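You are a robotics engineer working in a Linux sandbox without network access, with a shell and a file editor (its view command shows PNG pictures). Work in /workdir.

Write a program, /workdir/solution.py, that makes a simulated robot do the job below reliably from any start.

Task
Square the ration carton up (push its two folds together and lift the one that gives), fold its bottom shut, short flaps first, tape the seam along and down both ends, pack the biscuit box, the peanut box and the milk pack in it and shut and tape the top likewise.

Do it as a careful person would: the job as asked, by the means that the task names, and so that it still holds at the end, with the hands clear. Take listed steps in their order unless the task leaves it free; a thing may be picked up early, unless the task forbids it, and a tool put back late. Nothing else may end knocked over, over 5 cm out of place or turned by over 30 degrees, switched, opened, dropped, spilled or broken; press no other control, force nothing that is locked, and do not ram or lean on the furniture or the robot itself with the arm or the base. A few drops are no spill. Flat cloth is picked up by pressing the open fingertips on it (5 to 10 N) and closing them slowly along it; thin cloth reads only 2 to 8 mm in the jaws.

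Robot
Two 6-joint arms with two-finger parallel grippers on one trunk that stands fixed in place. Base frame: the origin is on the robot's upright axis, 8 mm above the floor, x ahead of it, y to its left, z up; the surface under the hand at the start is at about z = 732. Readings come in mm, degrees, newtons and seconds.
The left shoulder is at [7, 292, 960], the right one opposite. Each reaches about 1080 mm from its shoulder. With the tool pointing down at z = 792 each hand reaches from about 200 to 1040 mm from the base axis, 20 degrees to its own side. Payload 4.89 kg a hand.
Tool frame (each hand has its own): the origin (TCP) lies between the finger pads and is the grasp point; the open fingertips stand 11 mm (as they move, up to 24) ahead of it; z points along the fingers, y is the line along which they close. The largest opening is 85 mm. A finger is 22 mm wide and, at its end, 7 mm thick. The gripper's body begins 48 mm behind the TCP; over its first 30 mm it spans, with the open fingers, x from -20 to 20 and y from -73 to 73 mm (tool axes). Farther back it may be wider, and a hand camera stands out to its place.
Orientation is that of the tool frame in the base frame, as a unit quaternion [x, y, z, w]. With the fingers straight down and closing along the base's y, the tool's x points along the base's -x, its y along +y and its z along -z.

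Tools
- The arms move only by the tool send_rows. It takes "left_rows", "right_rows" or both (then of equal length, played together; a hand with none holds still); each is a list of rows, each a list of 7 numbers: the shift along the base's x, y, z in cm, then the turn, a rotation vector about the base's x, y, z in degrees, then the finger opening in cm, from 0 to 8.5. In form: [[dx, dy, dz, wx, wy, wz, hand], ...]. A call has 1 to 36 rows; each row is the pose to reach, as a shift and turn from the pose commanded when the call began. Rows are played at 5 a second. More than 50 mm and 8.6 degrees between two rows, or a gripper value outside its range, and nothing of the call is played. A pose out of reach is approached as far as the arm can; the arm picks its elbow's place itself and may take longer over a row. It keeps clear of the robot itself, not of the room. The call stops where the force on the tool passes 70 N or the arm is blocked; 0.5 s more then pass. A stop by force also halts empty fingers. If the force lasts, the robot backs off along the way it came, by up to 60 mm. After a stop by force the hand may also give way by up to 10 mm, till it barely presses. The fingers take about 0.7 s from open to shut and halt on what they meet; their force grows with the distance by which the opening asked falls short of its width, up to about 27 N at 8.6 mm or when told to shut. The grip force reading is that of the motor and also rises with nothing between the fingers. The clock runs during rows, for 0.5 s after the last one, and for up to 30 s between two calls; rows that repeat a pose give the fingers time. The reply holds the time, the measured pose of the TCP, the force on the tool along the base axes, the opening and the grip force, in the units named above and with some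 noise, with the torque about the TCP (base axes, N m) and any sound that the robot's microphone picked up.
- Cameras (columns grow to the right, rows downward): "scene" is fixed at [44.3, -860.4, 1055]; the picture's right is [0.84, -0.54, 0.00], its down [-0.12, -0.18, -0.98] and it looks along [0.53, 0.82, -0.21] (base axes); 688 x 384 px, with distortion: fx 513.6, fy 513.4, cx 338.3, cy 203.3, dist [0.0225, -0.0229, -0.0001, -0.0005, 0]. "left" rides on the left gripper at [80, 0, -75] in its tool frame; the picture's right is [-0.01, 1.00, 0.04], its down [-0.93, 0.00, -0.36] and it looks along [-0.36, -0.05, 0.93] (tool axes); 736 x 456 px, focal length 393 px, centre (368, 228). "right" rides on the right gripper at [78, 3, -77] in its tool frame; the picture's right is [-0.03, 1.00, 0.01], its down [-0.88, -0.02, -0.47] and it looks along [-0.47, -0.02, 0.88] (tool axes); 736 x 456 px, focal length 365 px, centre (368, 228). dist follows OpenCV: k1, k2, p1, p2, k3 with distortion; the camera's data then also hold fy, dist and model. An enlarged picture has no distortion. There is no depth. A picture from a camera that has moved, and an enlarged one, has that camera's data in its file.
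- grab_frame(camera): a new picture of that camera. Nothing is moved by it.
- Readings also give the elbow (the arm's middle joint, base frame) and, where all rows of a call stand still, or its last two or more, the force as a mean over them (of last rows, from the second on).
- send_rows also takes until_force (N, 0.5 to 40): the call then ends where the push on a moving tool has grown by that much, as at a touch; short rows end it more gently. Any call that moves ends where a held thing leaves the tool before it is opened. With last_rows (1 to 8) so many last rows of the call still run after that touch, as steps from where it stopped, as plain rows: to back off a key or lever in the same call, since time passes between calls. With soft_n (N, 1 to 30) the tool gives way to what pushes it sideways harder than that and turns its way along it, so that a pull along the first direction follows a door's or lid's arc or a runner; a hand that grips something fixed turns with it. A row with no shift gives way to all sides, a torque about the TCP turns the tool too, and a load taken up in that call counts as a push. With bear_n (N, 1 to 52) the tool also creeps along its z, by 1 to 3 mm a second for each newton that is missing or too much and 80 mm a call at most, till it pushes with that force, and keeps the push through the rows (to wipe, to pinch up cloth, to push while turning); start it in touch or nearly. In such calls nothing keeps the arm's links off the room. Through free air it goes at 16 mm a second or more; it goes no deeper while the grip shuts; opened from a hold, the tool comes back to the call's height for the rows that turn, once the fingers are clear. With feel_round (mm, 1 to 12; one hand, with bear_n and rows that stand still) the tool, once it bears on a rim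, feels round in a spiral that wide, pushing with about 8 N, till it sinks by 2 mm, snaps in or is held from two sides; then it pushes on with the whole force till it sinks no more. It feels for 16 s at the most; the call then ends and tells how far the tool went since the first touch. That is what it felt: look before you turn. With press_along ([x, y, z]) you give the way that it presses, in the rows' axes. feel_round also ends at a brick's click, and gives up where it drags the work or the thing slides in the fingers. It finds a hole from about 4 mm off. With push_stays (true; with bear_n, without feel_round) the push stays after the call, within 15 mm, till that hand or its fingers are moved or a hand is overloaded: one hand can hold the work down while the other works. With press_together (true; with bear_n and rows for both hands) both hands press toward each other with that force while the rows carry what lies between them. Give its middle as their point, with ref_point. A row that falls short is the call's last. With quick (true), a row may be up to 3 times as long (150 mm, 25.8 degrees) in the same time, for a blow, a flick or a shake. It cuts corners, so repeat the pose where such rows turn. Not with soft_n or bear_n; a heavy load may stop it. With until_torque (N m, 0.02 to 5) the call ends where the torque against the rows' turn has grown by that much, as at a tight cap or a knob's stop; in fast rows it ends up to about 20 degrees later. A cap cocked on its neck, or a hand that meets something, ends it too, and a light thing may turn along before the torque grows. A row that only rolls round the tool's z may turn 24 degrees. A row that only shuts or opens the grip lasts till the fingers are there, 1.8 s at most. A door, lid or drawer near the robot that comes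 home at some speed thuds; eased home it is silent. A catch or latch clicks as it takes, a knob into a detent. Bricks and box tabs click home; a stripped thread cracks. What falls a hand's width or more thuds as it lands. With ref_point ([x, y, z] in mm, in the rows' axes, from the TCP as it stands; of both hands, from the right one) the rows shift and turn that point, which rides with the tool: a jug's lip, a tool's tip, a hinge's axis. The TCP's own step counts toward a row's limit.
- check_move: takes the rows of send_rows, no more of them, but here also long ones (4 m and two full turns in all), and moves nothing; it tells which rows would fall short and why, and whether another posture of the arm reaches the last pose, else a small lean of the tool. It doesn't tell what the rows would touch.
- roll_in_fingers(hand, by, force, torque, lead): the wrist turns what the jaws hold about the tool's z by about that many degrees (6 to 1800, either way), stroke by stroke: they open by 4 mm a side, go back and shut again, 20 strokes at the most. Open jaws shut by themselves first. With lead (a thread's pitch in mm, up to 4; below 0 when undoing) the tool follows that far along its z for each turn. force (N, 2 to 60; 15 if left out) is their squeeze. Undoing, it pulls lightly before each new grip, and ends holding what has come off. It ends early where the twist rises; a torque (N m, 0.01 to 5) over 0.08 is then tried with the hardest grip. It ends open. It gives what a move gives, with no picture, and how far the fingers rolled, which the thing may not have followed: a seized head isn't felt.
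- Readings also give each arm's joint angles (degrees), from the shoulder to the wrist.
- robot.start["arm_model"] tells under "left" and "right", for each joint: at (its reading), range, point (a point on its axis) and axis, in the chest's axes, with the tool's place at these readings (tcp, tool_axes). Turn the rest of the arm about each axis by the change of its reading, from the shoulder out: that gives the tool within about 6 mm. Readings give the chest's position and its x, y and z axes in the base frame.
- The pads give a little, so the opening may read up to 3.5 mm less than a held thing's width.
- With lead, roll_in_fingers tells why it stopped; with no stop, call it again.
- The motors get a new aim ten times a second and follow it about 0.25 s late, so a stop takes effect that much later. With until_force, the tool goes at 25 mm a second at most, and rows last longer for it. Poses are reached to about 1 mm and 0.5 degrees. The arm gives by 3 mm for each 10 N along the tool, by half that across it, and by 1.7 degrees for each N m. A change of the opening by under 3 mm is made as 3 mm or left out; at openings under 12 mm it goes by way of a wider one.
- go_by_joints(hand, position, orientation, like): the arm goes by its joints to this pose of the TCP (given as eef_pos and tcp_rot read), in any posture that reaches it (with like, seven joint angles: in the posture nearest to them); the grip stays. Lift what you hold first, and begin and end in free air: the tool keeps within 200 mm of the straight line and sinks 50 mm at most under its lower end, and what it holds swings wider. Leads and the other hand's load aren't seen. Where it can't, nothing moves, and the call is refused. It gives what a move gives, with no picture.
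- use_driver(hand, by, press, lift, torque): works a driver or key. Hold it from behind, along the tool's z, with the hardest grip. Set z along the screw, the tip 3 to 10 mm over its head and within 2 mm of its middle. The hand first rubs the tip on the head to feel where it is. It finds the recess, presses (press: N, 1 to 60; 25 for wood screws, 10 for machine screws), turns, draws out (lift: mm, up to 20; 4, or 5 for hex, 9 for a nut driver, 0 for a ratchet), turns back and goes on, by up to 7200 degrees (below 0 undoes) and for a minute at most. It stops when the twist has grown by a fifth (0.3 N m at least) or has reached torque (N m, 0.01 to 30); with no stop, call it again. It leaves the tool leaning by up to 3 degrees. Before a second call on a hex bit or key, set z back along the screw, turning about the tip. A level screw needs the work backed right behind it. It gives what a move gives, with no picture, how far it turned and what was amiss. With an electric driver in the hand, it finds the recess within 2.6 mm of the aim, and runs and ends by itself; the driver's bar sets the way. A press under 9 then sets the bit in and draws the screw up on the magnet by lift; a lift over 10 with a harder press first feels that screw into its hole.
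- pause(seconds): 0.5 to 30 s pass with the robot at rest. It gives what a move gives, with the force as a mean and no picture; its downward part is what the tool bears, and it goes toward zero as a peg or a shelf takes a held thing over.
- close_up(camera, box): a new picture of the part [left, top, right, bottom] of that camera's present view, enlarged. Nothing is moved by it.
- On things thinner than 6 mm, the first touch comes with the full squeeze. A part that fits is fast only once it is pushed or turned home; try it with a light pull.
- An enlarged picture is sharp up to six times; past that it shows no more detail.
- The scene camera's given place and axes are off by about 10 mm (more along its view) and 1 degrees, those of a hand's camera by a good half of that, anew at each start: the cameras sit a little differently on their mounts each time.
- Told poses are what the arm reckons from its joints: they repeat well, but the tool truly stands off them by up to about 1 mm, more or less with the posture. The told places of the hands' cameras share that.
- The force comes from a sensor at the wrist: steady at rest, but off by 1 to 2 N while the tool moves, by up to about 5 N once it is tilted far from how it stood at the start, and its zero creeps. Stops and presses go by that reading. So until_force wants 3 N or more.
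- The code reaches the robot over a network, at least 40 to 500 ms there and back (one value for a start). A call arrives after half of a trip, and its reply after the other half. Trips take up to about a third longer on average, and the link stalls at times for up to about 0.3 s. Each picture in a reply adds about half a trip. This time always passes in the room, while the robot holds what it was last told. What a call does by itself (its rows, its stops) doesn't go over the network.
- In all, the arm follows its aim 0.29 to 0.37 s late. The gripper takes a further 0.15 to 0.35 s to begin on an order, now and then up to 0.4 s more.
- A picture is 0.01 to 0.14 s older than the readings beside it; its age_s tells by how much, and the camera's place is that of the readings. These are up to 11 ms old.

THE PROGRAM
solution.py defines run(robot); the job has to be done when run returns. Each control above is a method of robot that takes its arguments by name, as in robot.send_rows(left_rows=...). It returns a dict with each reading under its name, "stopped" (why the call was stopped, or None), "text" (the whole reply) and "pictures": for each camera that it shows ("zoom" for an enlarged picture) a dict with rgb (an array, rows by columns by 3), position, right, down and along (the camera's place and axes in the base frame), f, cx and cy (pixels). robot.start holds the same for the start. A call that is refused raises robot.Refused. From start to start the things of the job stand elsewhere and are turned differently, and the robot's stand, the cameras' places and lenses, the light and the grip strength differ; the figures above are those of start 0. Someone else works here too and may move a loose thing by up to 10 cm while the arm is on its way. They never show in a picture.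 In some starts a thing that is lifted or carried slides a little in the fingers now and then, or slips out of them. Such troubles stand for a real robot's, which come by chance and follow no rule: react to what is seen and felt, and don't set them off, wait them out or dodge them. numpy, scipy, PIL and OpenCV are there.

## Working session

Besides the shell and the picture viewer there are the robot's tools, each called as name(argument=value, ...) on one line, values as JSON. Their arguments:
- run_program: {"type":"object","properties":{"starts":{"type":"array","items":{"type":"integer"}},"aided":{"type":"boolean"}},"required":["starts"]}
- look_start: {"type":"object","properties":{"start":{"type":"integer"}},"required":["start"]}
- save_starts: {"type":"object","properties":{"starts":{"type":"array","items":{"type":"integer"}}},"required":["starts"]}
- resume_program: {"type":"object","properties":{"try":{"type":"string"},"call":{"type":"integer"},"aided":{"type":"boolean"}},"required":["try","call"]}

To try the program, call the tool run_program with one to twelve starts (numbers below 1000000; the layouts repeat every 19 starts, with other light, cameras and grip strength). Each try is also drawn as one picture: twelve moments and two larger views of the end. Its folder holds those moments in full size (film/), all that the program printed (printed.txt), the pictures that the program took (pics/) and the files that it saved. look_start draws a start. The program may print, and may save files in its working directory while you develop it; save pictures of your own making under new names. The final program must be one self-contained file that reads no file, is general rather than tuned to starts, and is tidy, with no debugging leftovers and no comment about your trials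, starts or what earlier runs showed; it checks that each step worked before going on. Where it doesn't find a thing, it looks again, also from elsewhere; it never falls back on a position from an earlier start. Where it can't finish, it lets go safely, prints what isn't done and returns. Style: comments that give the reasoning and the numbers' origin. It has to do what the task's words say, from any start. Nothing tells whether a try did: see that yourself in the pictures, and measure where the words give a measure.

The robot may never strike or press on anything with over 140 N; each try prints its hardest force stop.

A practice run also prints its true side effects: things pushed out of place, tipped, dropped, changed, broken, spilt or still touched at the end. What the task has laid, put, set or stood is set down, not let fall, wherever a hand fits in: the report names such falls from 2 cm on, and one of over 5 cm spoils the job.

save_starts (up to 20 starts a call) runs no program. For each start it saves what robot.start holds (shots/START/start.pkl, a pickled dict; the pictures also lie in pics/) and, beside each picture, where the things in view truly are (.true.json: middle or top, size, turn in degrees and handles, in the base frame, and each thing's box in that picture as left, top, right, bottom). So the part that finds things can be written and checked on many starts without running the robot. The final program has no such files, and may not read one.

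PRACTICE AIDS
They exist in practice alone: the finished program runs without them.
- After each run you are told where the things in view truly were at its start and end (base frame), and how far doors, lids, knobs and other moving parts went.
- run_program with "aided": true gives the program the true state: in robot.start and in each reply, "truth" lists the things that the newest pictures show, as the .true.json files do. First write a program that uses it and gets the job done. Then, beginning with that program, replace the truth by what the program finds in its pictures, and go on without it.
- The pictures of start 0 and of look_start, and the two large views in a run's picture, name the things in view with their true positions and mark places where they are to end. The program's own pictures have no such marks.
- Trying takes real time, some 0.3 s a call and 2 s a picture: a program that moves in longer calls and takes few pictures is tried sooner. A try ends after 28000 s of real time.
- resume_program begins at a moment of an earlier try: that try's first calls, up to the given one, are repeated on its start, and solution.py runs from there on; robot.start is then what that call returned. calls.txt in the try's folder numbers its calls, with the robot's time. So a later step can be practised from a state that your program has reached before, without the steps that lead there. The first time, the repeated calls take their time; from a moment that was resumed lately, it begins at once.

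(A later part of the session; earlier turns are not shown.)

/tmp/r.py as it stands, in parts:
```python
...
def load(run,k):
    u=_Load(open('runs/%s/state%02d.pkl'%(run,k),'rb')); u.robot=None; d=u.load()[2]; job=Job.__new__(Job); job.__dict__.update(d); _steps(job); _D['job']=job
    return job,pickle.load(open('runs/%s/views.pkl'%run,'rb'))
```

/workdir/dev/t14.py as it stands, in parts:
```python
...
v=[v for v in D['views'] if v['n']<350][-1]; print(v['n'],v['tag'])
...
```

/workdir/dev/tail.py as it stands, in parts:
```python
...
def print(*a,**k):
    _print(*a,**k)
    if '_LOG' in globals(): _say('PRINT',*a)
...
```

```bash
cd /workdir && cat src/g_job.py; cat dev/mk.sh; cat dev/tail.py
```

```text
# -------------------------------------------------------------------------------------- the job

SET_TIME = 10.0             # a crease held for that long keeps about 60 % of its bend
TRIES = 4


class Job:
    def __init__(self, robot):
        self.hands = Hands(robot)
        self.scene = Scene(self.hands)
        self.steps = closing_steps()
        self.bench = self.order = self.slant = self.work_place = self.turning = None
        self.held = None            # the name of what a hand holds, that hand, and its pose in the thing's frame

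    def stages(self):
        return [("find the things", self.find_things),
                ("square the carton up", self.square_up),
                ("stand it bottom up", self.stand_up),
                ("slide it to where there is room", self.slide_to_work),
                ("fold the bottom's short flaps", lambda: self.fold_short(RIM_INVERTED)),
                ("fold the bottom's long flaps", lambda: self.fold_long(RIM_INVERTED)),
                ("tape the bottom", lambda: self.tape(RIM_INVERTED)),
                ("tip the carton onto its end", self.tip_over),
                ("set it upright", self.set_upright),
                ("slide it clear of the goods", self.slide_aside),
                ("open its top", self.spread),
                ("pack the biscuit box", lambda: self.pack("biscuit box")),
                ("pack the peanut box", lambda: self.pack("peanut box")),
                ("pack the milk pack", lambda: self.pack("milk pack")),
                ("slide the carton back", self.slide_back),
                ("fold the top's short flaps", lambda: self.fold_short(RIM_UPRIGHT)),
                ("fold the top's long flaps", lambda: self.fold_long(RIM_UPRIGHT)),
                ("tape the top", lambda: self.tape(RIM_UPRIGHT)),
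                ("take the hands away", lambda: self.scene.travel(PARKED))]

    def persist(self, stage):
        """After a mishap, let go, see how the carton stands and begin the stage anew."""
        for attempt in range(TRIES):
            try:
                if attempt and self.bench:
                    self.scene.locate_carton()
                return stage()
            except Trouble as trouble:
                print(f"Letting go, because {trouble}.")
                self.let_go()
                if attempt == TRIES - 1:
                    raise

    def let_go(self):
        """Take the hands apart and up out of the work, and put back what is held."""
        hands, scene = self.hands, self.scene
        line = (hands.aim["right"] - hands.aim["left"])[:3, 3] * (1, 1, 0)
        apart = [shift(*side * line / norm(line)) @ hands.aim[hand] for hand, side in zip(HANDS, (-20, 20))]
        with contextlib.suppress(Trouble):
            if self.held and not len(hands.load[self.held[1]]):
                self.held = None
            for hand in HANDS:
                if hands.width(hand) > hands.opening[hand] + 1 and not len(hands.load[hand]):
                    hands.grip(hand, hands.width(hand) + 16)
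            if all(pose[2, 3] < scene.table + 220 for pose in apart):
                hands.move(HANDS, [apart], speed=60)
            for hand in HANDS:
                balls = hands.tool(hand)
                rise = scene.table + 2 * SPAN + 15 - (apply(hands.aim[hand], balls[:, :3])[:, 2] - balls[:, 3]).min()
                if rise > 0:
                    with contextlib.suppress(Trouble):
                        hands.move(hand, [shift(z=rise) @ hands.aim[hand]], speed=100)
            if self.held:
                self.put_back()
            scene.travel(PARKED)

    @property
    def carton(self):
        return self.scene.pose["carton"]

    def way(self, step):
        return self.steps[step].best(self.carton, self.scene.obstacles("carton"))[1]

    def hover(self, name, goals, opening=SHUT):
        """Bring the hands to the poses that goals() gives for a thing, and see that it has stayed meanwhile."""
        scene, wanted = self.scene, 0.3 if name == "carton" else 0.5
        for _ in range(3):
            scene.travel(goals(), opening=opening)
            support, before = scene.still_there(name, [hand for hand, pose in goals().items() if pose is not PARKED[hand]]), scene.pose[name]
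            if support > wanted:
                return
            scene.find_again(name)
            if norm((scene.pose[name] - before)[:3, 3]) > 8 or abs(wrap(yaw_of(scene.pose[name]) - yaw_of(before))) > 5:
                break
            wanted = support - 0.12     # it is there, and only shows poorly from so near
        raise Trouble(f"the {name} has moved")

    def hover_both(self, poses, opening=SHUT):
        self.hover("carton", lambda: dict(zip(HANDS, self.carton @ poses())), opening)

    def push_between(self):
        """How hard the hands press toward each other, but for the sensors' zero."""
        line = (self.hands.aim["right"] - self.hands.aim["left"])[:3, 3]
        return (self.hands.force("right") - self.hands.force("left")) @ line / norm(line) / 2

    # Erecting

    def find_things(self):
        self.scene.survey()
        self.scene.locate_carton()
        self.bench = self.scene.bench()

    def drag_flat(self, route):
        hands = self.hands
        grip = plan_drag(route, self.scene.obstacles("carton"))
        self.hover_both(lambda: shift(z=70) @ grip)
        hands.move(HANDS, [self.carton @ shift(z=12) @ grip], speed=120)
        for hand, pose in zip(HANDS, self.carton @ shift(z=-8) @ grip):
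            if not hands.touch(hand, pose):
                raise Trouble("the flat carton was not felt")
        pressed = inv(self.carton) @ shift(z=-2.5) @ np.array([hands.aim[hand] for hand in HANDS])
        hands.move(HANDS, [self.carton @ pressed], hold=1)
        hands.move(HANDS, [pose @ pressed for pose, in refine([[pose] for pose in route], 20, 4)], speed=100, hold=1)
        hands.move(HANDS, [route[-1] @ shift(z=50) @ pressed], speed=120)
        self.scene.keep_carton(FLAT, route[-1])
        self.scene.locate_carton()

    def square_up(self):
        hands = self.hands
        self.order = 1 if self.carton[1, 0] < 0 else -1
        self.steps.update(erecting_steps(self.order))
        route = plan_erecting(self.bench, self.carton, self.order, self.scene.obstacles("carton"))[2]["slide"]
        if route:
            self.drag_flat(route)
        aside = shift(y=self.way("square")[0])
        self.hover_both(lambda: aside @ fold_grip(-14, 70)[::self.order])

        # The fingers' edges have to meet the folds to a millimetre, so each hand feels for the table.
        hands.move(HANDS, [self.carton @ aside @ fold_grip(-14, 8)[::self.order]], speed=100, hold=1)
        felt = []
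        for hand in HANDS:
            if not hands.touch(hand, shift(z=-22) @ hands.aim[hand]):
                raise Trouble("the table was not felt")
            felt.append(apply(hands.pose(hand), [(PAD, 0, tip_ahead(SHUT))])[0, 2])
        if np.ptp(felt) > 4.5:
            raise Trouble("a finger came down on something")
        self.scene.set_table(np.mean(felt))
        self.bench.height = self.scene.table
        own = np.array([shift(z=height - np.mean(felt)) for height in felt])

        def go(path, **options):
            hands.move(HANDS, own @ self.carton @ aside @ np.array(path)[:, ::self.order], **options)

        go([fold_grip(-12), fold_grip(-4)], speed=50, hold=1)
        zero = self.push_between()
        go([fold_grip(9)], speed=15, hold=1)
        if self.push_between() - zero < 8:
            raise Trouble("the folds were not felt")
        go([opened_to(angle) for angle in (5, 10, 20, 30, 40)], speed=80, hold=1)
        if self.push_between() - zero > 30:
            raise Trouble("the fold did not give")
        # Bent to 135 degrees, as far as they go, the creases spring back to square.
        go([opened_to(angle) for angle in (*range(50, 131, 10), 135)], speed=80, hold=2)
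        hands.wait(SET_TIME)
        go([opened_to(angle) for angle in (125, 115, 105, 95, 88)] + off_folds(), speed=80)
        self.scene.keep_carton(TUBE, self.carton)
        self.scene.locate_carton(FLAT)
        if self.scene.shapes["carton"] is FLAT or abs(self.scene.sizes["carton"][0] - 90) > 12:
            raise Trouble("the carton did not stay square")

    # Moving the carton

    def roll(self, parts, outcome):
        """One quarter turn between the two hands, from above the walls to above them again."""
        hands, scene, before = self.hands, self.scene, self.scene.shapes["carton"]
        self.hover_both(lambda: parts[0][0], SQUEEZE_OPENING)
        approach, squeeze, carry, lower, leave = [self.carton @ np.array(part) for part in parts]
        hands.move(HANDS, approach, speed=120, hold=2)
        zero = self.push_between()
        line = (squeeze[0, 1] - squeeze[0, 0])[:3, 3]
        tighter = np.array([shift(*side * line / norm(line)) for side in (1.5, -1.5)])
        for _ in range(5):
            hands.move(HANDS, squeeze, speed=50, hold=2)
            if self.push_between() - zero > 10:
                break
            squeeze, carry, lower = tighter @ squeeze, tighter @ carry, tighter @ lower
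        else:
            raise Trouble("the carton was not felt between the hands")
        try:
            hands.move(HANDS, carry, speed=150, carrying=True)
            hands.move(HANDS, lower, speed=30, hold=1)
            hands.move(HANDS, leave, speed=60)
        except Trouble:             # it may have fallen either way
            self.let_go()
        scene.keep_carton(outcome, self.carton)
        scene.locate_carton(before)
        if scene.shapes["carton"] is before:
            raise Trouble("the carton did not turn")

    def stand_up(self):
        parts = quarter_turn(END, TUBE_PROFILE, -1, *self.way("stand"))
        self.roll([np.array(part)[:, ::self.order] for part in parts], carton_shape(RIM_INVERTED, 0, 0))

    def tip_over(self):
        self.turning = self.way("over")
        self.roll(turn_over_parts(0, *self.turning), on_end_shape(self.turning[0]))

    def set_upright(self):
        self.roll(turn_over_parts(1, *self.turning), carton_shape(RIM_UPRIGHT, 0, 0))

    def pull(self, route, rim):
        """Slide the standing carton along a route by one of its upright flaps."""
        if not route:
            return
        hands, scene = self.hands, self.scene
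        hand, pinch = plan_pinch(route, rim, scene.obstacles("carton"))
        self.hover("carton", lambda: {**PARKED, hand: self.carton @ shift(z=60) @ pinch}, 40)
        hands.move(hand, [self.carton @ pinch], speed=100)
        hands.grip(hand, SHUT)
        if not 1.5 < hands.width(hand) < 8:
            raise Trouble("the flap was not gripped")
        # The table's drag skews an untaped carton; a few fading swings let it spring square again.
        turned = wrap(yaw_of(route[2]) - yaw_of(route[0]))
        swings = [route[-1] @ turn(Z, np.sign(turned) * angle) for angle in (12, -9, 6, -3, 0) if abs(turned) > 30]
        hands.move(hand, [pose @ pinch for pose, in refine([[pose] for pose in route + swings], 20, 8)], speed=90, hold=2)
        hands.grip(hand, 40)
        hands.move(hand, [route[-1] @ shift(z=60) @ pinch], speed=120)
        scene.keep_carton(scene.shapes["carton"], route[-1])
        scene.locate_carton()
        off = inv(route[-1]) @ self.carton
        if norm(off[:3, 3]) > 25 or abs(yaw_of(off)) > 12:
            raise Trouble("the carton did not follow the hand")

    def slide_to_work(self):
        scene = self.scene
        for name in ("gun", *GOODS):
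            scene.glance(name)
        room, _, ways, self.slant = plan_work(self.bench, self.carton, scene.pose["gun"], scene.obstacles("carton"))
        if room < -25:
            raise Trouble("the tape gun or the carton is out of reach")
        self.steps.update(taping_steps(self.slant))
        self.pull(ways["slide"], RIM_INVERTED)
        # Its two ends are alike; from here on x is the one that points toward the robot.
        self.work_place = self.carton @ turn(Z, 180 * (abs(wrap(yaw_of(self.carton) - 210)) > 90))
        scene.keep_carton(scene.shapes["carton"], self.work_place, (scene.sizes["carton"][0], 0, 0, 0, 0))

    def slide_aside(self):
        scene = self.scene
        goods = [(scene.blocks[name][0], SLOTS[name]) for name in GOODS]
        self.pull(plan_filling(self.bench, self.carton, goods, scene.obstacles("carton")), RIM_UPRIGHT)

    def slide_back(self):
        if norm((self.carton - self.work_place)[:3, 3]) > 14 or abs(yaw_of(inv(self.work_place) @ self.carton)) > 7:
            slide = Slide(self.carton, CARTON_FOOT, 360)
            self.pull(slide.best(self.work_place, self.scene.obstacles("carton"))[1], RIM_UPRIGHT)

    # Folding

    def fold_short(self, rim):
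        """Bent well past level, the short flaps stay down while the long ones come over them."""
        def at(angle):
            return np.array(short_flaps_at(rim, angle, *way))

        way = self.way("short")
        self.hover_both(lambda: shift(z=45) @ at(-15))
        self.hands.move(HANDS, [self.carton @ at(angle) for angle in (-15, *range(0, 141, 10), 147)], speed=60, hold=2)
        self.hands.wait(SET_TIME)
        self.hands.move(HANDS, self.carton @ np.array([at(130), at(100), at(75), shift(z=90) @ at(75)]), speed=100)
        self.scene.keep_carton(carton_shape(rim, 88, self.scene.shapes["carton"].sizes[-1]), self.carton)
        self.scene.locate_carton()

    def fold_long(self, rim):
        def at(angle):
            return np.array(long_flaps_at(rim, angle, *way))

        way, first = self.way("long"), -20 if rim == RIM_INVERTED else -75
        self.hover_both(lambda: shift(z=45 + FLAP * (1 - cosd(first))) @ at(first))
        if self.hands.move(HANDS, [self.carton @ at(angle) for angle in range(first, 91, 5)], speed=60, hold=2, until_force=28):
            raise Trouble("the long flaps jammed")
        self.hands.wait(SET_TIME)
        self.hands.move(HANDS, self.carton @ np.array([at(80), at(60), at(40), at(25), shift(z=50) @ at(25)]), speed=100)
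        self.scene.keep_carton(carton_shape(rim, 90, 52), self.carton)
        self.scene.locate_carton()

    def spread(self):
        """Bend the long flaps outward, to make room for the gripper and its camera."""
        def at(angle):
            return np.array(spread_at(angle, *way))

        way = self.way("spread")
        self.hover_both(lambda: shift(z=50) @ at(-25))
        self.hands.move(HANDS, [self.carton @ at(angle) for angle in (-25, *range(0, 91, 10))], speed=60, hold=2)
        self.hands.wait(SET_TIME)
        self.hands.move(HANDS, self.carton @ np.array([at(70), at(50), at(30), shift(z=60) @ at(30)]), speed=100)
        self.scene.keep_carton(carton_shape(RIM_UPRIGHT, 0, -52), self.carton)
        self.scene.locate_carton()

    # Handling the gun and the goods

    def take(self, name, hand, grip, width, margin, balls):
        """Grip a thing of that width, the fingers open by a margin more. Its balls are in its own frame."""
< truncated lines 297-299 >
...hand, [scene.pose[name] @ grip], speed=25, hold=2, until_force=5):
            raise Trouble(f"the fingers came down on the {name}")
        # The gun needs the full force; the light boxes get only as much as takes up the pads' give.
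        hands.grip(hand, SHUT if name == "gun" else width - 7)
        if not hands.opening[hand] + 0.7 < hands.width(hand) or abs(hands.width(hand) - width) > 6:
            raise Trouble(f"the {name} was not gripped")
        self.held = (name, hand, grip)
        hands.load[hand] = np.c_[apply(inv(grip), balls[:, :3]), balls[:, 3]]
        del scene.blocks[name]

    def release(self, margin):
        hand, self.held = self.held[1], None
        self.hands.load[hand] = NOTHING
        self.hands.grip(hand, self.hands.width(hand) + margin)

    def put_back(self):
        hands, scene, (name, hand, grip) = self.hands, self.scene, self.held
        on = scene.pose[name] @ grip
        if name == "gun":
            path = shift(z=5) @ np.array(gun_raising(scene.pose[name], grip, scene.obstacles())[::-1])
        else:
            path = [shift(z=130) @ on, shift(z=25) @ on]
        scene.travel({**PARKED, hand: path[0]})
        hands.move(hand, path, speed=120, spin=30)
        hands.touch(hand, shift(z=-10) @ on, 5)
        self.release(28 if name == "gun" else 18)
        hands.move(hand, [shift(z=OVER[name == "gun"]) @ on], speed=120)
        scene.keep(name, scene.pose[name], scene.sizes[name])

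    def pack(self, name):
        hands, scene = self.hands, self.scene
        scene.find_again(name)
        size = scene.sizes[name]
        _, hand, grip, placing = plan_packing(scene.blocks[name][0], SLOTS[name], self.carton, scene.obstacles(name))
        balls = np.array([(x * size[0] / 3, 0, 25, 32) for x in (-1, 0, 1)])
        self.take(name, hand, grip, abs(grip[:2, 1]) @ size[:2], 16, balls)
        hands.move(hand, [shift(z=130) @ hands.aim[hand]], speed=120)
        placing = self.carton @ placing
        scene.travel({hand: shift(z=215) @ placing})
        hands.move(hand, [shift(z=150) @ placing], speed=80)
        if hands.move(hand, [shift(z=22) @ placing], speed=25, until_force=4.5):
            raise Trouble(f"the {name} caught on its way in")
        if not hands.touch(hand, shift(z=-20) @ placing):
            raise Trouble(f"the {name} did not meet the carton's floor")
        self.release(18)
        hands.move(hand, [shift(z=215) @ placing], speed=100)
        scene.locate_carton()

    # Taping

    def tape(self, rim):
        hands, scene = self.hands, self.scene
        scene.find_again("gun")
        grip = gun_grip(self.slant)
        self.take("gun", "right", grip, HANDLE_SIZE[1], 29, GUN_BALLS)
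        hands.move("right", gun_raising(scene.pose["gun"], grip, scene.obstacles()), spin=42)

        # The roller has to run within 10 mm of the seam, so the other camera sees how the gun sits now.
        way, yaw = self.way("tape start"), yaw_of(self.carton)
        scene.travel({**PARKED, "right": shift(z=30) @ self.carton @ tape_start(rim, way[-1])[0] @ grip})
        roll = apply(hands.pose("right") @ inv(grip), [(40, -20, 28)])[0]
        views = [scene.look(left=(roll, (yaw + side, 65, 290, yaw + side)))[0] for side in (-45, -5)]
        self.held = ("gun", "right", fit_held_gun(views, hands.pose("right"), grip)[0])

        heard = self.run_tape(rim, *way)
        self.put_back()
        scene.locate_carton()
        for part, seen, unwound in zip(("far end", "seam", "near end"), scene.tape_seen(rim), heard):
            if not (unwound if seen is None else seen):
                raise Trouble(f"tape is missing on the {part}")

    def run_tape(self, rim, along, azimuth, tilt, elevation):
        """Lay one strip up the far end, along the seam and down the near end, and cut it. Tells for each
        of the three whether tape was heard to unwind."""
        hands, scene, carton, top, grip = self.hands, self.scene, self.carton, top_of(rim), self.held[2]
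        ahead, width, heard = carton[:3, 0], hands.width("right"), []

        def at(*guns):
            return [carton @ gun @ grip for gun in guns]

        def onward(forward, up=0.0):
            return [shift(*forward * ahead + up * Z) @ hands.aim["right"]]

        def lean(end, height, elevation):
            zero = hands.force("right")
            hands.move("right", at(gun_on(end, height, elevation, ON_END)), speed=30, hold=3)
            if end * (hands.force("right") - zero) @ ahead < 2.5:
                raise Trouble("the roller did not meet the carton's end")

        def check():
            if hands.width("right") > width + 4:
                raise Trouble("the roller caught on an edge")

        # The left hand holds both long flaps down, until enough tape is laid to do that.
        scene.travel({"left": carton @ straddle(rim, along, azimuth, tilt, -75)}, opening=OPEN)
        hands.move("left", [carton @ straddle(rim, along, azimuth, tilt, 12)], speed=60, hold=2)
        hands.move("right", at(*tape_start(rim, elevation)), speed=100, hold=3)
        hands.hear("rip")
        lean(-1, top - TAB, elevation)
        hands.move("right", onward(0, TAB - 4), speed=25)
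        heard.append(hands.hear("rip") > 0)
        # Pressed down on the very edge the roller would slip back, so it clears that by a hair.
        hands.move("right", at(*[gun_at(x - END, top + z, elevation) for x, z in ((-2, 5), (0, 14), (6, 13), (13, 11))]),
                   speed=25, hold=2)
        check()
        hands.press("right", onward(0), ON_SEAM, -Z)
        hands.press("right", onward(HANDOVER + END - 13), ON_SEAM, -Z)
        check()

        hands.move("left", [carton @ straddle(rim, along, azimuth, tilt, -50)], speed=60)
        scene.keep_carton(carton_shape(rim, 90, 90), carton)
        scene.travel({"left": PARKED["left"]})
        hands.press("right", onward(END - 13 - HANDOVER), ON_SEAM, -Z)
        hands.move("right", onward(22), speed=25)
        check()
        heard.append(hands.hear("rip") > 3)

        # The gun leans over for the near end only beyond the edge: leaning, it gives too much to get past it.
        along, tilt, low = self.way("tape end")
        hands.move("right", at(*[gun_at(AT_WALL + 6, top + 8, angle) for angle in np.linspace(elevation, low, 9)],
                               gun_at(AT_WALL + 6, top - 7, low)), speed=80)
        scene.travel({"left": carton @ steady(rim, along, tilt, -30)})
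        hands.move("left", [carton @ steady(rim, along, tilt, 10)], speed=30, hold=3)
        lean(1, top - 7, low)
        # Rolling down, the tape's drag lifts the roller off, so it bears harder as far as the blade allows.
        hands.move("right", at(gun_on(1, top - TAB, low, ON_END + 1 + (BLADE_CLEAR - low) / 2)), speed=25, hold=2)
        check()
        heard.append(hands.hear("rip") > 0)
        hands.move("right", at(*[gun_on(1, top - TAB, angle, 5) for angle in np.linspace(BLADE_CLEAR + 3, CUT, 3)]), speed=50, hold=2)
        hands.move("right", at(*tape_end(rim)), speed=100)
        hands.move("left", [carton @ steady(rim, along, tilt, -40)], speed=60)
        return heard


def run(robot):
    job = Job(robot)
    stages = job.stages()
    for number, (_, stage) in enumerate(stages):
        try:
            job.persist(stage)
        except Trouble:
            print("Not done:", "; ".join(name for name, _ in stages[number:]))
            return
#!/bin/bash
# mk.sh [stop]              -> solution.py with the dev tail (stops before that stage)
# mk.sh resume RUN STAGE [stop] -> the same, beginning from a saved state; prints the call number
# mk.sh final               -> the plain program
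cd /workdir; cat src/*.py > solution.py
if [ "$1" != final ]; then
  cat dev/tail.py >> solution.py
  if [ "$1" = resume ]; then
    echo "_STATE='$(base64 -w0 runs/$2/state$(printf %02d $3).pkl)'" >> solution.py; grep "STAGE $3 " runs/$2/log.txt; shift 3
  fi
  [ -n "$1" ] && echo "_STOP=$1" >> solution.py
  [ -n "$2" ] && cat "$2" >> solution.py
fi
python3 -c "exec(open('solution.py').read())"


# ---- dev only: record views, trace calls, save the state at each stage
import pickle as _pk, time as _time, traceback as _tb, inspect as _ins, io as _io, base64 as _b64
_D={'views':[],'n':0,'truth':[],'T':{},'fits':[]}; _STATE=_NONE=None; _STOP=999
def _P(p): return '(%.1f %.1f %.1f %.1f)'%(*p[:3,3],yaw_of(p))
def _wrap(owner,name,after):
    old=owner[name] if isinstance(owner,dict) else getattr(owner,name)
    def new(*a,**k):
        r=old(*a,**k); after(r,*a,**k); return r
    if isinstance(owner,dict): owner[name]=new
    else: setattr(owner,name,new)
def _tag():
    return '/'.join([f.function for f in _ins.stack(0) if f.function not in('new','_tag','_view','_note','look','look_round','look_with_both','view','run','_run','<module>','note','move','<lambda>','<listcomp>','go','hover_both','_fit','_run_code','_run_module_as_main')][:3]).replace('travel/travel','T')
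def _angles(T):
    T={t['name'].replace('ration carton ',''):t for t in T}; g=lambda n:'%d'%T[n]['now'] if n in T and 'now' in T[n] else '-'; c=T.get('ration carton')
    return 'W'+g('right wall')+' B '+' '.join(g(x+' bottom flap') for x in('left','right','front','back'))+' T '+' '.join(g(x+' top flap') for x in('left','right','front','back'))+(' C%s y%s t%s'%([int(x) for x in c['centre']],c['yaw'],c['tilt']) if c else '')+(' M%s'%((np.array(T['left wall']['centre'])+T['right wall']['centre'])/2) if 'left wall' in T and 'right wall' in T else '')
def _note(r,s,reply):
    _D['n']+=1
    if reply.get('truth') and reply.get('pictures'):
        _D['truth'].append((_D['n'],reply['truth'])); a=_angles(reply['truth'])
        for t in reply['truth']:
            if 'carton' not in t['name'] and t['centre'][2]<900:
                c=(np.array(t['centre']),t.get('yaw'),t.get('tilt')); o=_D['T'].get(t['name'],c); _D['T'][t['name']]=c
                if norm(o[0]-c[0])>12: _LOG.write('%d = MOVED %s %s -> %s\n'%(_D['n'],t['name'],o,c))
        if a!=_D.get('a') and a.count('-')<14: _LOG.write('%d = %s\n'%(_D['n'],a)); _D['a']=a
    x=[l for l in reply['text'].split('\n') if l.startswith('stopped') or 'out of reach' in l or 'would meet' in l]
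    if 'left_eef_pos' in reply:
        F=lambda h:'(%.1f %.1f %.1f)'%tuple(s.force(h))
        _LOG.write('%d t%.0f %s L%s R%s w %.1f %.1f %s %s\n'%(_D['n'],reply['clock'],_tag(),F('left'),F('right'),s.width('left'),s.width('right'),reply.get('heard',''),[l.replace('the force on the tool changed by as much as was asked','touch').split('; the commanded')[0][:200] for l in x] or ''))
def _view(v,s,hand): v.n=_D['n']; _D['views'].append(dict(n=_D['n'],hand=hand,tag=_tag(),balls=np.vstack([s.balls(h) for h in HANDS]),poses={h:s.pose(h) for h in HANDS},known=dict(_D['job'].scene.pose)))
def _say(*a): _LOG.write('%d # %s\n'%(_D['n'],' '.join(map(str,a))))
def _fit(r,views,shape,pose,*a,**k):
    if 'find' in _tag().split('/') or 'genexpr' in _tag(): return
    _say('fit',_tag(),_P(r[0]),np.round(r[1],1),'%.2f'%r[2],'from',_P(pose) if np.ndim(pose) else '')
    _D['fits'].append(dict(n=_D['n'],tag=_tag(),views=[v.n for v in views],solids=[(c,apply(r[0],q)) for c,q in shape.solids(*r[1])],pose=r[0],sizes=r[1],support=r[2],start=pose))
_wrap(Hands,'note',_note); _wrap(Hands,'view',_view); _wrap(globals(),'settle',_fit); _wrap(globals(),'find',_fit)
_wrap(globals(),'spot',lambda r,*a,**k:_say('spot',_tag(),_P(r[0]),'%.2f'%r[1]))
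_wrap(Job,'way',lambda r,s,n:_say('way',n,r,'%.0f'%s.steps[n].best(s.carton,s.scene.obstacles('carton'))[0]))
_wrap(globals(),'plan_erecting',lambda r,*a:_say('plan A %.0f'%r[0],_P(r[1])))
_wrap(globals(),'plan_work',lambda r,*a:_say('plan B %.0f'%r[0],_P(r[1]),r[3]))
_wrap(globals(),'plan_packing',lambda r,*a:'best' in _tag() or _say('plan pick %.0f'%r[0],r[1]))
_wrap(globals(),'plan_filling',lambda r,*a:_say('plan C',_P(r[-1]) if r else 'stay'))
_wrap(Scene,'tape_seen',lambda r,*a:_say('tape seen',r))
_wrap(Job,'run_tape',lambda r,*a:_say('tape heard',r))
_wrap(Scene,'still_there',lambda r,s,n,h:_say('still',n,_tag(),'%.2f'%r))
_print=print
def print(*a,**k):
    _print(*a,**k)
    if '_LOG' in globals(): _say('PRINT',*a)
_wrap(Scene,'set_table',lambda r,s,h:_say('table %.1f'%h))
_wrap(globals(),'fit_held_gun',lambda r,v,t,g:_say('held gun',np.round(apply(g@inv(r[0]),[ROLLER])-ROLLER,1),'%.2f'%r[1]))
_wrap(globals(),'gun_raising',lambda r,*a:_say('raising',8*(len(r)-2)))
_cs=carton_shape
def carton_shape(*a):
    s=_cs(*a); s.args=a; return s
_oe=on_end_shape
def on_end_shape(*a):
    s=_oe(*a); s.args=a; return s
class _Save(_pk.Pickler):
    def persistent_id(s,o):
        if o is _D['job'].hands.robot: return ('robot',)
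        if o is not None and o is _D['job'].scene.calibration: return ('name','_NONE')
        if isinstance(o,Shape) and hasattr(o,'args'): return ('shape',tuple(map(float,o.args)))
        if isinstance(o,(type,Shape)):
            for k,v in {**globals(),**GOODS}.items():
                if v is o and k!='Rotation': return ('name',k)
class _Load(_pk.Unpickler):
    def persistent_load(s,p): return s.robot if p[0]=='robot' else (carton_shape if len(p[1])>1 else on_end_shape)(*p[1]) if p[0]=='shape' else {**globals(),**GOODS}[p[1]]
def _steps(job):
    job.steps={**closing_steps(),**(erecting_steps(job.order) if job.order else {}),**(taping_steps(job.slant) if job.slant is not None else {})}
_stages=Job.stages; _init=Job.__init__
def _new_init(job,robot):
    _init(job,robot); _D['job']=job; _D['first']=0
    if _STATE:
        u=_Load(_io.BytesIO(_b64.b64decode(_STATE))); u.robot=robot; _D['first'],_D['n'],d=u.load()
        for k in('hands','scene'): d[k].__dict__={**getattr(job,k).__dict__,**d[k].__dict__}
        job.__dict__.update(d); _steps(job); job.hands.reading={**job.hands.reading,**robot.start}
def _new_stages(job):
    def wrapped(k,name,f):
        def new():
            if _D['n']>750: raise KeyboardInterrupt
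            if _D.get('k')==k: return f()
            _D['k']=k
            job.hands.reading={a:b for a,b in job.hands.reading.items() if a not in('pictures','truth','arm_model','text')}
            _Save(open('state%02d.pkl'%k,'wb')).dump((k,_D['n'],{a:b for a,b in job.__dict__.items() if a!='steps'}))
            _say('STAGE',k,name)
            if k>=_STOP: raise KeyboardInterrupt
            f()
        return name,new
    return [wrapped(k,*s) for k,s in enumerate(_stages(job))][_D['first']:]
Job.__init__=_new_init; Job.stages=_new_stages
_run=run
def run(robot):
    global _LOG
    _LOG=open('log.txt','w',buffering=1); t=_time.time()
    try: _run(robot)
    except KeyboardInterrupt: pass
    except Exception: _tb.print_exc()
    job=_D.pop('job'); h,s=job.hands,job.scene
    _D.update(casts={k:c.casts for k,c in h.cameras.items()},error={k:c.error for k,c in h.cameras.items()},pose=s.pose,sizes=s.sizes)
    _pk.dump(_D,open('views.pkl','wb')); print('real',round(_time.time()-t))
```

```bash
cd /workdir && sed -n 292,303p src/g_job.py; cat dev/ed.py; cat dev/st.py; cat dev/tB.py; cat dev/all.sh; cat dev/lg.sh; cat dev/tdraw.py; ls runs
```

```text
    # Handling the gun and the goods

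    def take(self, name, hand, grip, width, margin, balls):
        """Grip a thing of that width, the fingers open by a margin more. Its balls are in its own frame."""
        hands, scene = self.hands, self.scene
        self.hover(name, lambda: {**PARKED, hand: shift(z=OVER[name == "gun"]) @ scene.pose[name] @ grip}, width + margin)
        if hands.move(hand, [scene.pose[name] @ grip], speed=25, hold=2, until_force=5):
            raise Trouble(f"the fingers came down on the {name}")
        # The gun needs the full force; the light boxes get only as much as takes up the pads' give.
        hands.grip(hand, SHUT if name == "gun" else width - 7)
        if not hands.opening[hand] + 0.7 < hands.width(hand) or abs(hands.width(hand) - width) > 6:
def sub(p,*pairs):
    p='/workdir/'+p; s=open(p).read()
    for a,b in zip(pairs[::2],pairs[1::2]):
        assert s.count(a)==1,(p,a,s.count(a)); s=s.replace(a,b)
    open(p,'w').write(s)
def between(p,a,b,new):
    p='/workdir/'+p; s=open(p).read(); assert s.count(a)==1,(a,s.count(a)); i=s.index(a); j=s.index(b,i+len(a)) if b else len(s)
    open(p,'w').write(s[:i]+new+s[j:])
exec(open('/workdir/dev/off.py').read()); exec(open('/workdir/dev/tail.py').read())
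_LOG=open('/dev/null','w')
def load(run,k):
    u=_Load(open('runs/%s/state%02d.pkl'%(run,k),'rb')); u.robot=None; d=u.load()[2]; job=Job.__new__(Job); job.__dict__.update(d); _steps(job); _D['job']=job
    return job,pickle.load(open('runs/%s/views.pkl'%run,'rb'))
__name__='x'
exec(open('/workdir/dev/tplan.py').read())
f=lambda F:'(%d,%d,%d)'%(F[0,3],F[1,3],yaw_of(F))
_choose=choose; last=[]
def choose(*a): r=_choose(*a); last.append(r); return r
for s in map(int,sys.argv[1:]):
    t=time.time(); bench,flat,gun,leaf,goods=scene(s); blocks=gun_blocks(gun)+leaflet_blocks(leaf)+list(goods.values())
    wa,A,ways=plan_erecting(bench,flat,1,blocks); t1=time.time()
    w,B,ways,sl=plan_work(bench,A,gun,blocks); t2=time.time()
    st={**closing_steps(),**taping_steps(sl),'slide':Slide(A,CARTON_FOOT,180)}
    plan_filling(bench,B,[(goods[n],SLOTS[n]) for n in goods],blocks); wc,C,_=last[-1]
    pickle.dump((A,B,sl,wa,w,C,wc),open('/workdir/dev/B%d.pkl'%s,'wb'))
    print(s,'A %.0f B %.0f'%(wa,w),f(B),sl,{k:round(r) for k,v in st.items() if (r:=v.best(B,blocks)[0])<16},'C %.0f'%wc,f(C),[round(Picking(goods[n],SLOTS[n]).best(C,blocks)[0]) for n in goods],'%.0f %.0f %.0f s'%(t1-t,t2-t1,time.time()-t2),flush=True)
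export OMP_NUM_THREADS=1; cd /workdir
(python3 $1 0 2 4 6 8 12 14 16 18 > /tmp/a.txt 2>&1 & python3 $1 1 3 5 7 9 11 13 15 17 > /tmp/b.txt 2>&1; wait); sort -n /tmp/a.txt /tmp/b.txt
#!/bin/bash
# lg.sh RUN FROM_STAGE [TO_STAGE]: the log without plain travels
awk -v a=$2 -v b=${3:-99} '/STAGE/{on=($4>=a && $4<=b)} on' /workdir/runs/$1/log.txt | grep -v -E '^[0-9]+ t[0-9]+ T/.*[0-9]  $' | cut -c1-${W:-190}
__name__='x'
exec(open('/workdir/dev/tplan.py').read())
from PIL import Image
ims=[]
for s in map(int,sys.argv[1:]):
    bench,flat,gun,leaf,goods=scene(s); A,B,sl,wa,w,C,wc=pickle.load(open('/workdir/dev/B%d.pkl'%s,'rb'))
    im=np.full((400,520,3),255,np.uint8); px=lambda P:np.c_[200-P[:,1]*.4,470-P[:,0]*.4].astype(np.int32)
    def d(b,c,t=1): cv2.polylines(im,[cv2.convexHull(px(b.corners()))],True,c,t,cv2.LINE_AA)
    d(Block(flat@FLAT_MIDDLE,FLAT_SIZE),(200,200,200)); d(Block(A@FLAT_MIDDLE,FLAT_SIZE),(0,200,0)); d(Block(B,(217,147,1)),(150,90,0),2)
    d(Block(C,(217,260,1)),(0,160,160))
    for b in gun_blocks(gun): d(b,(255,0,255))
    d(leaflet_blocks(leaf)[0],(0,0,0))
    for b,c in zip(goods.values(),((200,200,0),(255,0,0),(0,0,255))): d(b,c,2)
    cv2.putText(im,'%d A%d B%d C%d'%(s,wa,w,wc),(5,20),0,.6,(0,0,0)); im[:,0]=im[0]=0; ims.append(im)
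ims+=[0*im]*(-len(ims)%3)
Image.fromarray(np.vstack([np.hstack(ims[i:i+3]) for i in range(0,len(ims),3)])).save('/workdir/dev/m.png')
002_start0
003_start0
004_start0
005_start0
006_start0
007_start0
008_start5
009_start9
010_start9
011_start9
012_start9
013_start9
014_start5
015_start9
016_start9
017_start9
018_start9
019_start9
020_start9
021_start9
022_start9
023_start9
026_start1
026_start10
026_start18
026_start5
026_start6
026_start7
026_start8
026_start9
027_start0
027_start12
027_start16
027_start3
027_start5
027_start8
028_start0
028_start13
028_start9
029_start13
030_start0
030_start9
031_start0
031_start9
032_start0
033_start0
034_start0
035_start0
036_start0
036_start13
036_start3
036_start9
037_start1
037_start12
037_start2
037_start4
037_start5
037_start6
037_start7
037_start8
```

```bash
cd /workdir && cat dev/tplan.py; cat dev/t13.py; cat dev/t14.py; cat dev/t11.py; python3 - <<'E'
import pickle
T=pickle.load(open('dev/truths.pkl','rb'))
for s in sorted(T):
    t=T[s]
    print(s, {k:(tuple(int(x) for x in v['centre'][:2]),v.get('yaw')) for k,v in t.items() if k in('ration carton','tape gun','biscuit box','peanut box','milk pack','leaflet') or 'leaf' in k or 'gun' in k})
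E
```

```text
import sys,time,pickle
exec(''.join(open('/workdir/src/'+f).read() for f in('a_geo.py','b_paths.py','c_plan.py')))
TR=pickle.load(open('/workdir/dev/truths.pkl','rb'))
def scene(s):
    T=TR[s]; z=T['ration carton']['foot_top_z'][0]
    P=lambda k,d=0:place(*T[k]['centre'][:2],z,T[k]['yaw']+d)
    flat=P('ration carton'); gun=P('red tape gun'); leaf=P('leaflet',90)@shift(-96.5)
    goods={k:Block(P(k),T[k]['size']) for k in('biscuit box','peanut box','milk pack')}
    pts=np.concatenate([Block(flat@FLAT_MIDDLE,FLAT_SIZE).corners(),gun_blocks(gun)[0].corners(),apply(leaf,[[0,-210,0],[0,210,0]])]+[g.corners() for g in goods.values()])
    return Bench(z,pts),flat,gun,leaf,goods
if __name__=='__main__':
  for s in map(int,sys.argv[1:]):
    bench,flat,gun,leaf,goods=scene(s); blocks=gun_blocks(gun)+leaflet_blocks(leaf)+list(goods.values())
    f=lambda F:'(%d,%d,%d)'%(F[0,3],F[1,3],yaw_of(F))
    t=time.time(); w,A,ways=plan_erecting(bench,flat,1,blocks); print(s,f(flat),'A %.0f'%w,f(A),'%.0fs'%(time.time()-t),end=' ')
    t=time.time(); w,B,ways,sl=plan_work(bench,A,gun,np.array([g.pose[:3,3]+10*Z for g in goods.values()]),blocks); print('B %.0f'%w,f(B),sl,'%.0fs'%(time.time()-t),end=' ')
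    st={**closing_steps(),**taping_steps(sl)}; print({k:round(r) for k,v in st.items() if (r:=v.best(B,blocks)[0])<16},end=' ')
    cb=[Block(B,(2*END,2*SIDE,184)),Block(B@shift(z=135),(2*END,2*SIDE+100,30))]
    print('pick',[round(plan_packing(g.pose,g.size,e,B,cb+[b for b in blocks if b is not g])[0]) for g,e in zip(goods.values(),(1,-1,0))],flush=True)
__name__='x'
exec(open('/workdir/dev/tplan.py').read())
N=['stretch','fold','swing','roll','pitch','body','self','table']
for s in map(int,sys.argv[1:]):
    bench,flat,gun,leaf,goods=scene(s); A,B,sl,wa,w,C,wc=pickle.load(open('/workdir/dev/B%d.pkl'%s,'rb'))
    blocks=gun_blocks(gun)+leaflet_blocks(leaf)+list(goods.values()); names=['g1','g2','g3','leaf','bis','pea','milk']
    st={**closing_steps(),**taping_steps(sl)}
    for k,v in st.items():
        r,o=v.best(B,blocks)
        if r<14:
            P=B@v.paths[v.options.index(o)]; G=gaps({h:P[:,i] for i,h in enumerate(HANDS)},v.tools,blocks,B[2,3]).min(1)
            print(s,k,o,{n:round(g) for n,g in zip([h[0]+'.'+n for h in HANDS for n in N+names]+['arms'],G) if g<18})
    for n,g in goods.items():
        bl=[b if b is not g else blocks[0] for b in blocks]+[Block(C,(2*END,2*SIDE+112,170))]
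        r,h,grip,pl=plan_packing(g,SLOTS[n],C,bl)
        if r<14:
            T=g.pose@grip; G=gaps({h:np.array([T,shift(z=60)@T,shift(z=130)@T,shift(z=215)@C@pl])},{h:hand_balls(np.median(g.size)+8)},bl,B[2,3]).min(1)
            print(s,n,h,{n:round(x) for n,x in zip(N+names+['carton'],G) if x<18})
exec(open('/workdir/dev/st.py').read())
N=['stretch','fold','swing','roll','pitch','body','self']
def show(h,P):
    b,r,sp=arm_balls(h,np.array([P]),hand_balls(0)); print(h,np.round(P[:3,3]),'z',np.round(P[:3,2],2),'x',np.round(P[:3,0],2),{n:round(float(s[0])) for n,s in zip(N,sp)},'elbow',np.round(b[0,7]),'cuff',np.round(b[0,18]),'wrist',np.round(b[0,25]),
      'fore-tool %.0f'%ball_gap(b[:,10:19],r[10:19],b[:,27:],r[27:])[0],'upper-wrist %.0f'%ball_gap(b[:,:8],r[:8],b[:,19:27],r[19:27])[0])
job,D=load('036_start9',6)
for v in D['views']:
    if v['n'] in(294,):
        for h in HANDS: show(h,v['poses'][h])
job,D=load('037_start7',13); h,s=job.hands,job.scene
print([l for l in open('runs/037_start7/log.txt') if 343<=int(l.split()[0])<=350 and 'spot' in l])
v=[v for v in D['views'] if v['n']<350][-1]; print(v['n'],v['tag'])
h.aim=dict(v['poses'])
l=[l for l in open('runs/037_start7/log.txt') if int(l.split()[0])<=350 and 'spot' in l][-1]; T=np.array(re.search(r'\((.*)\)',l)[1].split(),float)[:3]+30*Z
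def mv(who,path,**k):
    st=refine([[h.aim[x] for x in who]]+path,44,42/5)
    for i in(12,13,14): show('right',st[i][1])
    raise SystemExit
h.move=mv
s.look_round('right',T,(-50,38,300))
exec(open('/workdir/dev/off.py').read())
src=open('/workdir/src/d_vision.py').read(); i=src.index('def strip_shows'); exec(src[i:src.index('def fit_held')].replace("    shown = contrast","    print(' '.join('%.2f'%c for c in contrast))\n    shown = contrast"))
ims=[]
for run in sys.argv[1:]:
    cams,V=load_views('runs/'+run,lambda r:'ends' in r['tag'] or 'tape_seen' in r['tag'])
    n17=[int(l.split()[0]) for l in open('runs/'+run+'/log.txt') if 'STAGE' in l and 'tape the top' in l] or [1e9]
    for k in range(0,len(V),2)[:1]:
        views=V[k:k+2]; carton=views[0].r['known']['carton']; top=top_of(RIM_INVERTED if views[0].r['n']<n17[0] else RIM_UPRIGHT)
        down = top - np.linspace(12, 52, 8)
        print(run,[strip_shows(views, carton, points, normal) for points, normal in (
            ([(-END, 0, z) for z in down], -X), ([(x, 0, top) for x in np.linspace(-95, 95, 20)], Z), ([(END, 0, z) for z in down], X))])
        for v,e in zip(views,(-1,1)):
            c=v.project(apply(carton,[(e*END,0,top-20)]))[0]
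            ims.append(cv2.getRectSubPix((255*(v.rgb/255)**0.7).astype(np.uint8),(380,380),tuple(map(float,c))))
ims+=[0*ims[0]]*(-len(ims)%4)
Image.fromarray(np.vstack([np.hstack(ims[i:i+4]) for i in range(0,len(ims),4)])).save('dev/m.png')
0 {'ration carton': ((402, -167), -79.0), 'biscuit box': ((342, 40), 13.0), 'peanut box': ((453, 114), 12.0), 'milk pack': ((620, 25), 42.0), 'red tape gun': ((468, -621), 32.0), 'leaflet': ((784, -218), -95.0)}
1 {'ration carton': ((738, -180), -101.0), 'biscuit box': ((773, 168), 63.0), 'peanut box': ((739, 0), 74.0), 'milk pack': ((610, 94), -119.0), 'red tape gun': ((700, -557), 31.0), 'leaflet': ((1015, -182), -85)}
2 {'ration carton': ((646, -164), -23.0), 'biscuit box': ((537, 94), 79.0), 'peanut box': ((704, 208), -176.0), 'milk pack': ((670, 80), -14.0), 'red tape gun': ((649, -475), -25.0), 'leaflet': ((1011, -176), -100.0)}
3 {'ration carton': ((454, -103), -116.0), 'biscuit box': ((398, 207), -48.0), 'peanut box': ((505, 220), 44.0), 'milk pack': ((429, 64), 29.0), 'leaflet': ((772, -84), -87.0), 'red tape gun': ((544, -523), -11.0)}
4 {'ration carton': ((665, -163), -117.0), 'biscuit box': ((578, 8), 9.0), 'peanut box': ((635, 165), 126.0), 'milk pack': ((809, 79), 66.0), 'red tape gun': ((657, -584), 63.0), 'leaflet': ((990, -264), -92.0)}
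5 {'ration carton': ((781, -180), -98.0), 'biscuit box': ((741, 51), 26.0), 'peanut box': ((741, 138), 30.0), 'milk pack': ((588, 160), -180.0), 'leaflet': ((1119, -128), -76), 'red tape gun': ((941, -572), 67)}
6 {'ration carton': ((741, -181), -106.0), 'biscuit box': ((849, 151), -143.0), 'peanut box': ((710, 22), -140.0), 'milk pack': ((733, 185), 35.0), 'leaflet': ((1096, -215), -80), 'red tape gun': ((803, -585), 48)}
7 {'ration carton': ((699, -213), -121.0), 'biscuit box': ((608, 204), -91.0), 'peanut box': ((828, -49), -117.0), 'milk pack': ((709, -28), 4.0), 'leaflet': ((1037, -98), -76), 'red tape gun': ((870, -551), 74)}
8 {'biscuit box': ((295, 42), 102.0), 'peanut box': ((484, -13), 70.0), 'milk pack': ((392, 218), 155.0), 'red tape gun': ((538, -613), 19.0), 'leaflet': ((729, -161), -72.0), 'ration carton': ((331, -156), -62)}
9 {'ration carton': ((664, -227), -91.0), 'biscuit box': ((840, 89), -165.0), 'peanut box': ((834, 228), 133.0), 'milk pack': ((739, 8), -100.0), 'red tape gun': ((660, -577), -25.0), 'leaflet': ((1052, -378), -100)}
10 {'ration carton': ((795, -145), -55.0), 'biscuit box': ((776, 142), -137.0), 'peanut box': ((643, 93), 66.0), 'milk pack': ((814, 63), -16.0), 'leaflet': ((1165, 22), -50), 'red tape gun': ((1196, -324), 69)}
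11 {'ration carton': ((456, -147), -78.0), 'biscuit box': ((401, 203), -81.0), 'peanut box': ((333, 54), -35.0), 'milk pack': ((440, 66), -97.0), 'red tape gun': ((529, -539), 34.0), 'leaflet': ((797, -205), -80.0)}
12 {'ration carton': ((509, -122), -131.0), 'biscuit box': ((447, 98), 138.0), 'peanut box': ((590, 196), -171.0), 'milk pack': ((530, 24), -23.0), 'leaflet': ((760, -280), -94.0), 'red tape gun': ((417, -499), 14.0)}
13 {'ration carton': ((467, -33), -78.0), 'biscuit box': ((319, 208), -51.0), 'peanut box': ((518, 230), 138.0), 'milk pack': ((405, 137), -30.0), 'red tape gun': ((558, -414), 52.0), 'leaflet': ((837, -31), -82.0)}
14 {'ration carton': ((406, -149), -90.0), 'biscuit box': ((404, 81), 180.0), 'peanut box': ((384, 188), -155.0), 'milk pack': ((528, 101), 40.0), 'red tape gun': ((497, -602), -54.0), 'leaflet': ((774, -97), -102.0)}
15 {'ration carton': ((643, -154), -92.0), 'biscuit box': ((739, 184), 7.0), 'peanut box': ((756, 61), -12.0), 'milk pack': ((866, 105), 177.0), 'leaflet': ((923, -281), -83.0), 'red tape gun': ((627, -614), 1.0)}
16 {'ration carton': ((501, -210), -113.0), 'biscuit box': ((307, -36), 111.0), 'peanut box': ((377, 222), 44.0), 'milk pack': ((424, 64), -26.0), 'red tape gun': ((621, -595), -27.0), 'leaflet': ((776, -167), -88.0)}
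17 {'ration carton': ((356, -122), -103.0), 'biscuit box': ((571, 226), -110.0), 'peanut box': ((406, 87), 162.0), 'milk pack': ((559, 4), -70.0), 'leaflet': ((779, -215), -104.0), 'red tape gun': ((516, -553), -27.0)}
18 {'ration carton': ((635, -167), -94.0), 'biscuit box': ((585, 118), -30.0), 'peanut box': ((751, 172), 2.0), 'milk pack': ((832, -67), -40.0), 'red tape gun': ((588, -596), -16.0), 'leaflet': ((991, -316), -100)}
```

```bash
cd /workdir && grep -l -i "check" runs/*/calls.txt | head; grep -h -i -B1 -A3 "would fall short\|can be reached\|check_move" runs/*/printed.txt | cut -c1-330 | head -40; grep -n "check" dev/lib0.py; grep -h "would meet\|out of reach" runs/03[67]*/log.txt | cut -c1-330
```

```text
runs/012_start9/calls.txt
runs/014_start5/calls.txt
13 later t136 FL [-0.3, 0.6, 1.0] FR [0.2, -0.5, -0.4] W 89 B(l,r,f,b) 82 83 0 0 T 0 0 0 0 C [592, -225, 864] y-90.0 t90
{'stopped': None, 'text': 'left hand would fall short: row 1 (row 1: the arm would meet the other arm; short by 13.0 mm and 8.0 degrees; another posture of the arm reaches the last pose)\nright hand would fall short: row 1 (row 1: the arm would meet the other arm; short by 9.0 mm and 5.0 degrees; another posture of the arm reach
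   call 18 ['left hand out of reach, approached as far as the arm can: row 1 (row 1: the arm would meet the other arm; short by 25.0 mm and 0.0 degrees)']
   call 18 left OFF by 110 0
ABORT
324 t762 T/run_tape L(-0.2 0.0 0.3) R(-2.7 -1.0 -3.9) w 78.1 22.1  ['left hand out of reach, approached as far as the arm can: row 2 (row 2: the arm would meet the other arm; short by 4.0 mm and 0.0 degrees)']
325 t763 let_go/persist L(-0.1 -0.1 0.5) R(-2.8 -1.0 -4.0) w 85.1 22.1  ['right hand out of reach, approached as far as the arm can: row 1 (row 1: the arm would meet the other arm; short by 6.0 mm and 0.0 degrees)']
293 t623 T/search L(-0.3 0.0 0.7) R(0.4 0.7 -1.3) w 0.0 0.0  ["right hand out of reach, approached as far as the arm can: row 17 (row 17: the arm would meet the robot's body; short by 3.0 mm and 1.0 degrees)"]
295 t624 T/let_go L(0.0 -0.1 1.0) R(0.6 0.6 -1.2) w 0.0 0.0  ["right hand out of reach, approached as far as the arm can: row 1 (row 1: the arm would meet the robot's body; short by 39.0 mm and 5.0 degrees)"]
399 t838 T/let_go L(-0.6 0.5 0.7) R(0.8 1.1 -1.7) w 0.0 0.0  ["right hand out of reach, approached as far as the arm can: row 1 (row 1: the arm would meet the robot's body; short by 40.0 mm and 5.0 degrees)"]
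503 t1052 T/let_go L(-1.1 0.3 0.9) R(0.5 0.6 -1.8) w 0.0 0.0  ["right hand out of reach, approached as far as the arm can: row 1 (row 1: the arm would meet the robot's body; short by 40.0 mm and 5.0 degrees)"]
258 t519 let_go/persist L(-0.5 -0.3 0.5) R(0.1 -0.3 0.0) w 65.9 66.3  ['right hand out of reach, approached as far as the arm can: row 9 (row 9: joint 3 at its end (1 is at the shoulder); short by 11.0 mm and 0.0 degrees)']
350 t731 T/locate L(0.4 -0.2 0.0) R(0.4 -0.4 -0.7) w 0.0 0.0  ["right hand out of reach, approached as far as the arm can: row 15 (row 15: the arm would meet the robot's body; short by 7.0 mm and 2.0 degrees)"]
373 t775 T/locate L(0.1 0.5 0.5) R(0.8 -0.9 -0.2) w 0.0 0.0  ["right hand out of reach, approached as far as the arm can: row 16 (row 16: the arm would meet the robot's body; short by 19.0 mm and 7.0 degrees)"]
396 t818 T/locate L(0.2 0.0 -0.1) R(0.8 0.0 -0.5) w 0.0 0.0  ["right hand out of reach, approached as far as the arm can: row 15 (row 15: the arm would meet the robot's body; short by 6.0 mm and 2.0 degrees)"]
419 t862 T/locate L(-0.3 0.6 0.0) R(0.6 0.0 -0.5) w 0.0 0.0  ["right hand out of reach, approached as far as the arm can: row 15 (row 15: the arm would meet the robot's body; short by 9.0 mm and 3.0 degrees)"]
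254 t596 T/hover L(-2.1 -1.6 3.0) R(-2.2 1.0 -3.4) w 70.3 70.3  ['right hand out of reach, approached as far as the arm can: row 9 (row 9: joint 6 at its end (1 is at the shoulder); short by 9.0 mm and 2.0 degrees)']
266 t618 T/hover L(-0.6 -2.2 2.6) R(-2.6 0.6 -3.7) w 70.0 70.3  ['right hand out of reach, approached as far as the arm can: row 9 (row 9: joint 6 at its end (1 is at the shoulder); short by 9.0 mm and 2.0 degrees)']
269 t621 roll/set_upright/persist L(-0.9 -2.8 2.3) R(-2.4 0.8 -3.6) w 70.0 70.3  ['right hand out of reach, approached as far as the arm can: row 1 (row 1: joint 6 at its end (1 is at the shoulder); short by 5.0 mm and 1.0 degrees)']
270 t622 let_go/persist L(-0.6 -3.1 2.0) R(-2.4 1.1 -3.5) w 70.0 70.3  ['right hand out of reach, approached as far as the arm can: row 2 (row 2: joint 6 at its end (1 is at the shoulder); short by 11.0 mm and 0.0 degrees)']
283 t651 T/hover L(-0.6 -2.6 2.8) R(-1.9 0.2 -3.0) w 70.0 70.0  ['right hand out of reach, approached as far as the arm can: row 9 (row 9: joint 6 at its end (1 is at the shoulder); short by 8.0 mm and 2.0 degrees)']
295 t673 T/hover L(-0.6 -1.9 3.0) R(-2.6 0.2 -3.0) w 70.0 70.3  ['right hand out of reach, approached as far as the arm can: row 9 (row 9: joint 6 at its end (1 is at the shoulder); short by 8.0 mm and 2.0 degrees)']
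298 t675 roll/set_upright/persist L(-0.9 -2.0 2.6) R(-2.0 0.9 -3.4) w 70.0 70.3  ['right hand out of reach, approached as far as the arm can: row 1 (row 1: joint 6 at its end (1 is at the shoulder); short by 5.0 mm and 1.0 degrees)']
299 t677 let_go/persist L(-0.4 -2.6 3.1) R(-2.6 1.4 -3.3) w 70.0 70.3  ['right hand out of reach, approached as far as the arm can: row 2 (row 2: joint 6 at its end (1 is at the shoulder); short by 11.0 mm and 0.0 degrees)']
312 t705 T/hover L(-0.8 -2.4 2.9) R(-2.0 1.1 -2.9) w 70.0 70.0  ['right hand out of reach, approached as far as the arm can: row 9 (row 9: joint 6 at its end (1 is at the shoulder); short by 9.0 mm and 2.0 degrees)']
324 t727 T/hover L(-0.9 -1.7 3.6) R(-2.0 0.7 -3.5) w 70.0 70.3  ['right hand out of reach, approached as far as the arm can: row 9 (row 9: joint 6 at its end (1 is at the shoulder); short by 9.0 mm and 2.0 degrees)']
327 t730 roll/set_upright/persist L(-1.3 -2.2 2.5) R(-2.8 1.0 -3.8) w 70.0 70.3  ['right hand out of reach, approached as far as the arm can: row 1 (row 1: joint 6 at its end (1 is at the shoulder); short by 5.0 mm and 1.0 degrees)']
328 t731 let_go/persist L(-0.9 -2.7 2.8) R(-2.8 1.2 -3.6) w 70.0 70.3  ['right hand out of reach, approached as far as the arm can: row 2 (row 2: joint 6 at its end (1 is at the shoulder); short by 11.0 mm and 0.0 degrees)']
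```

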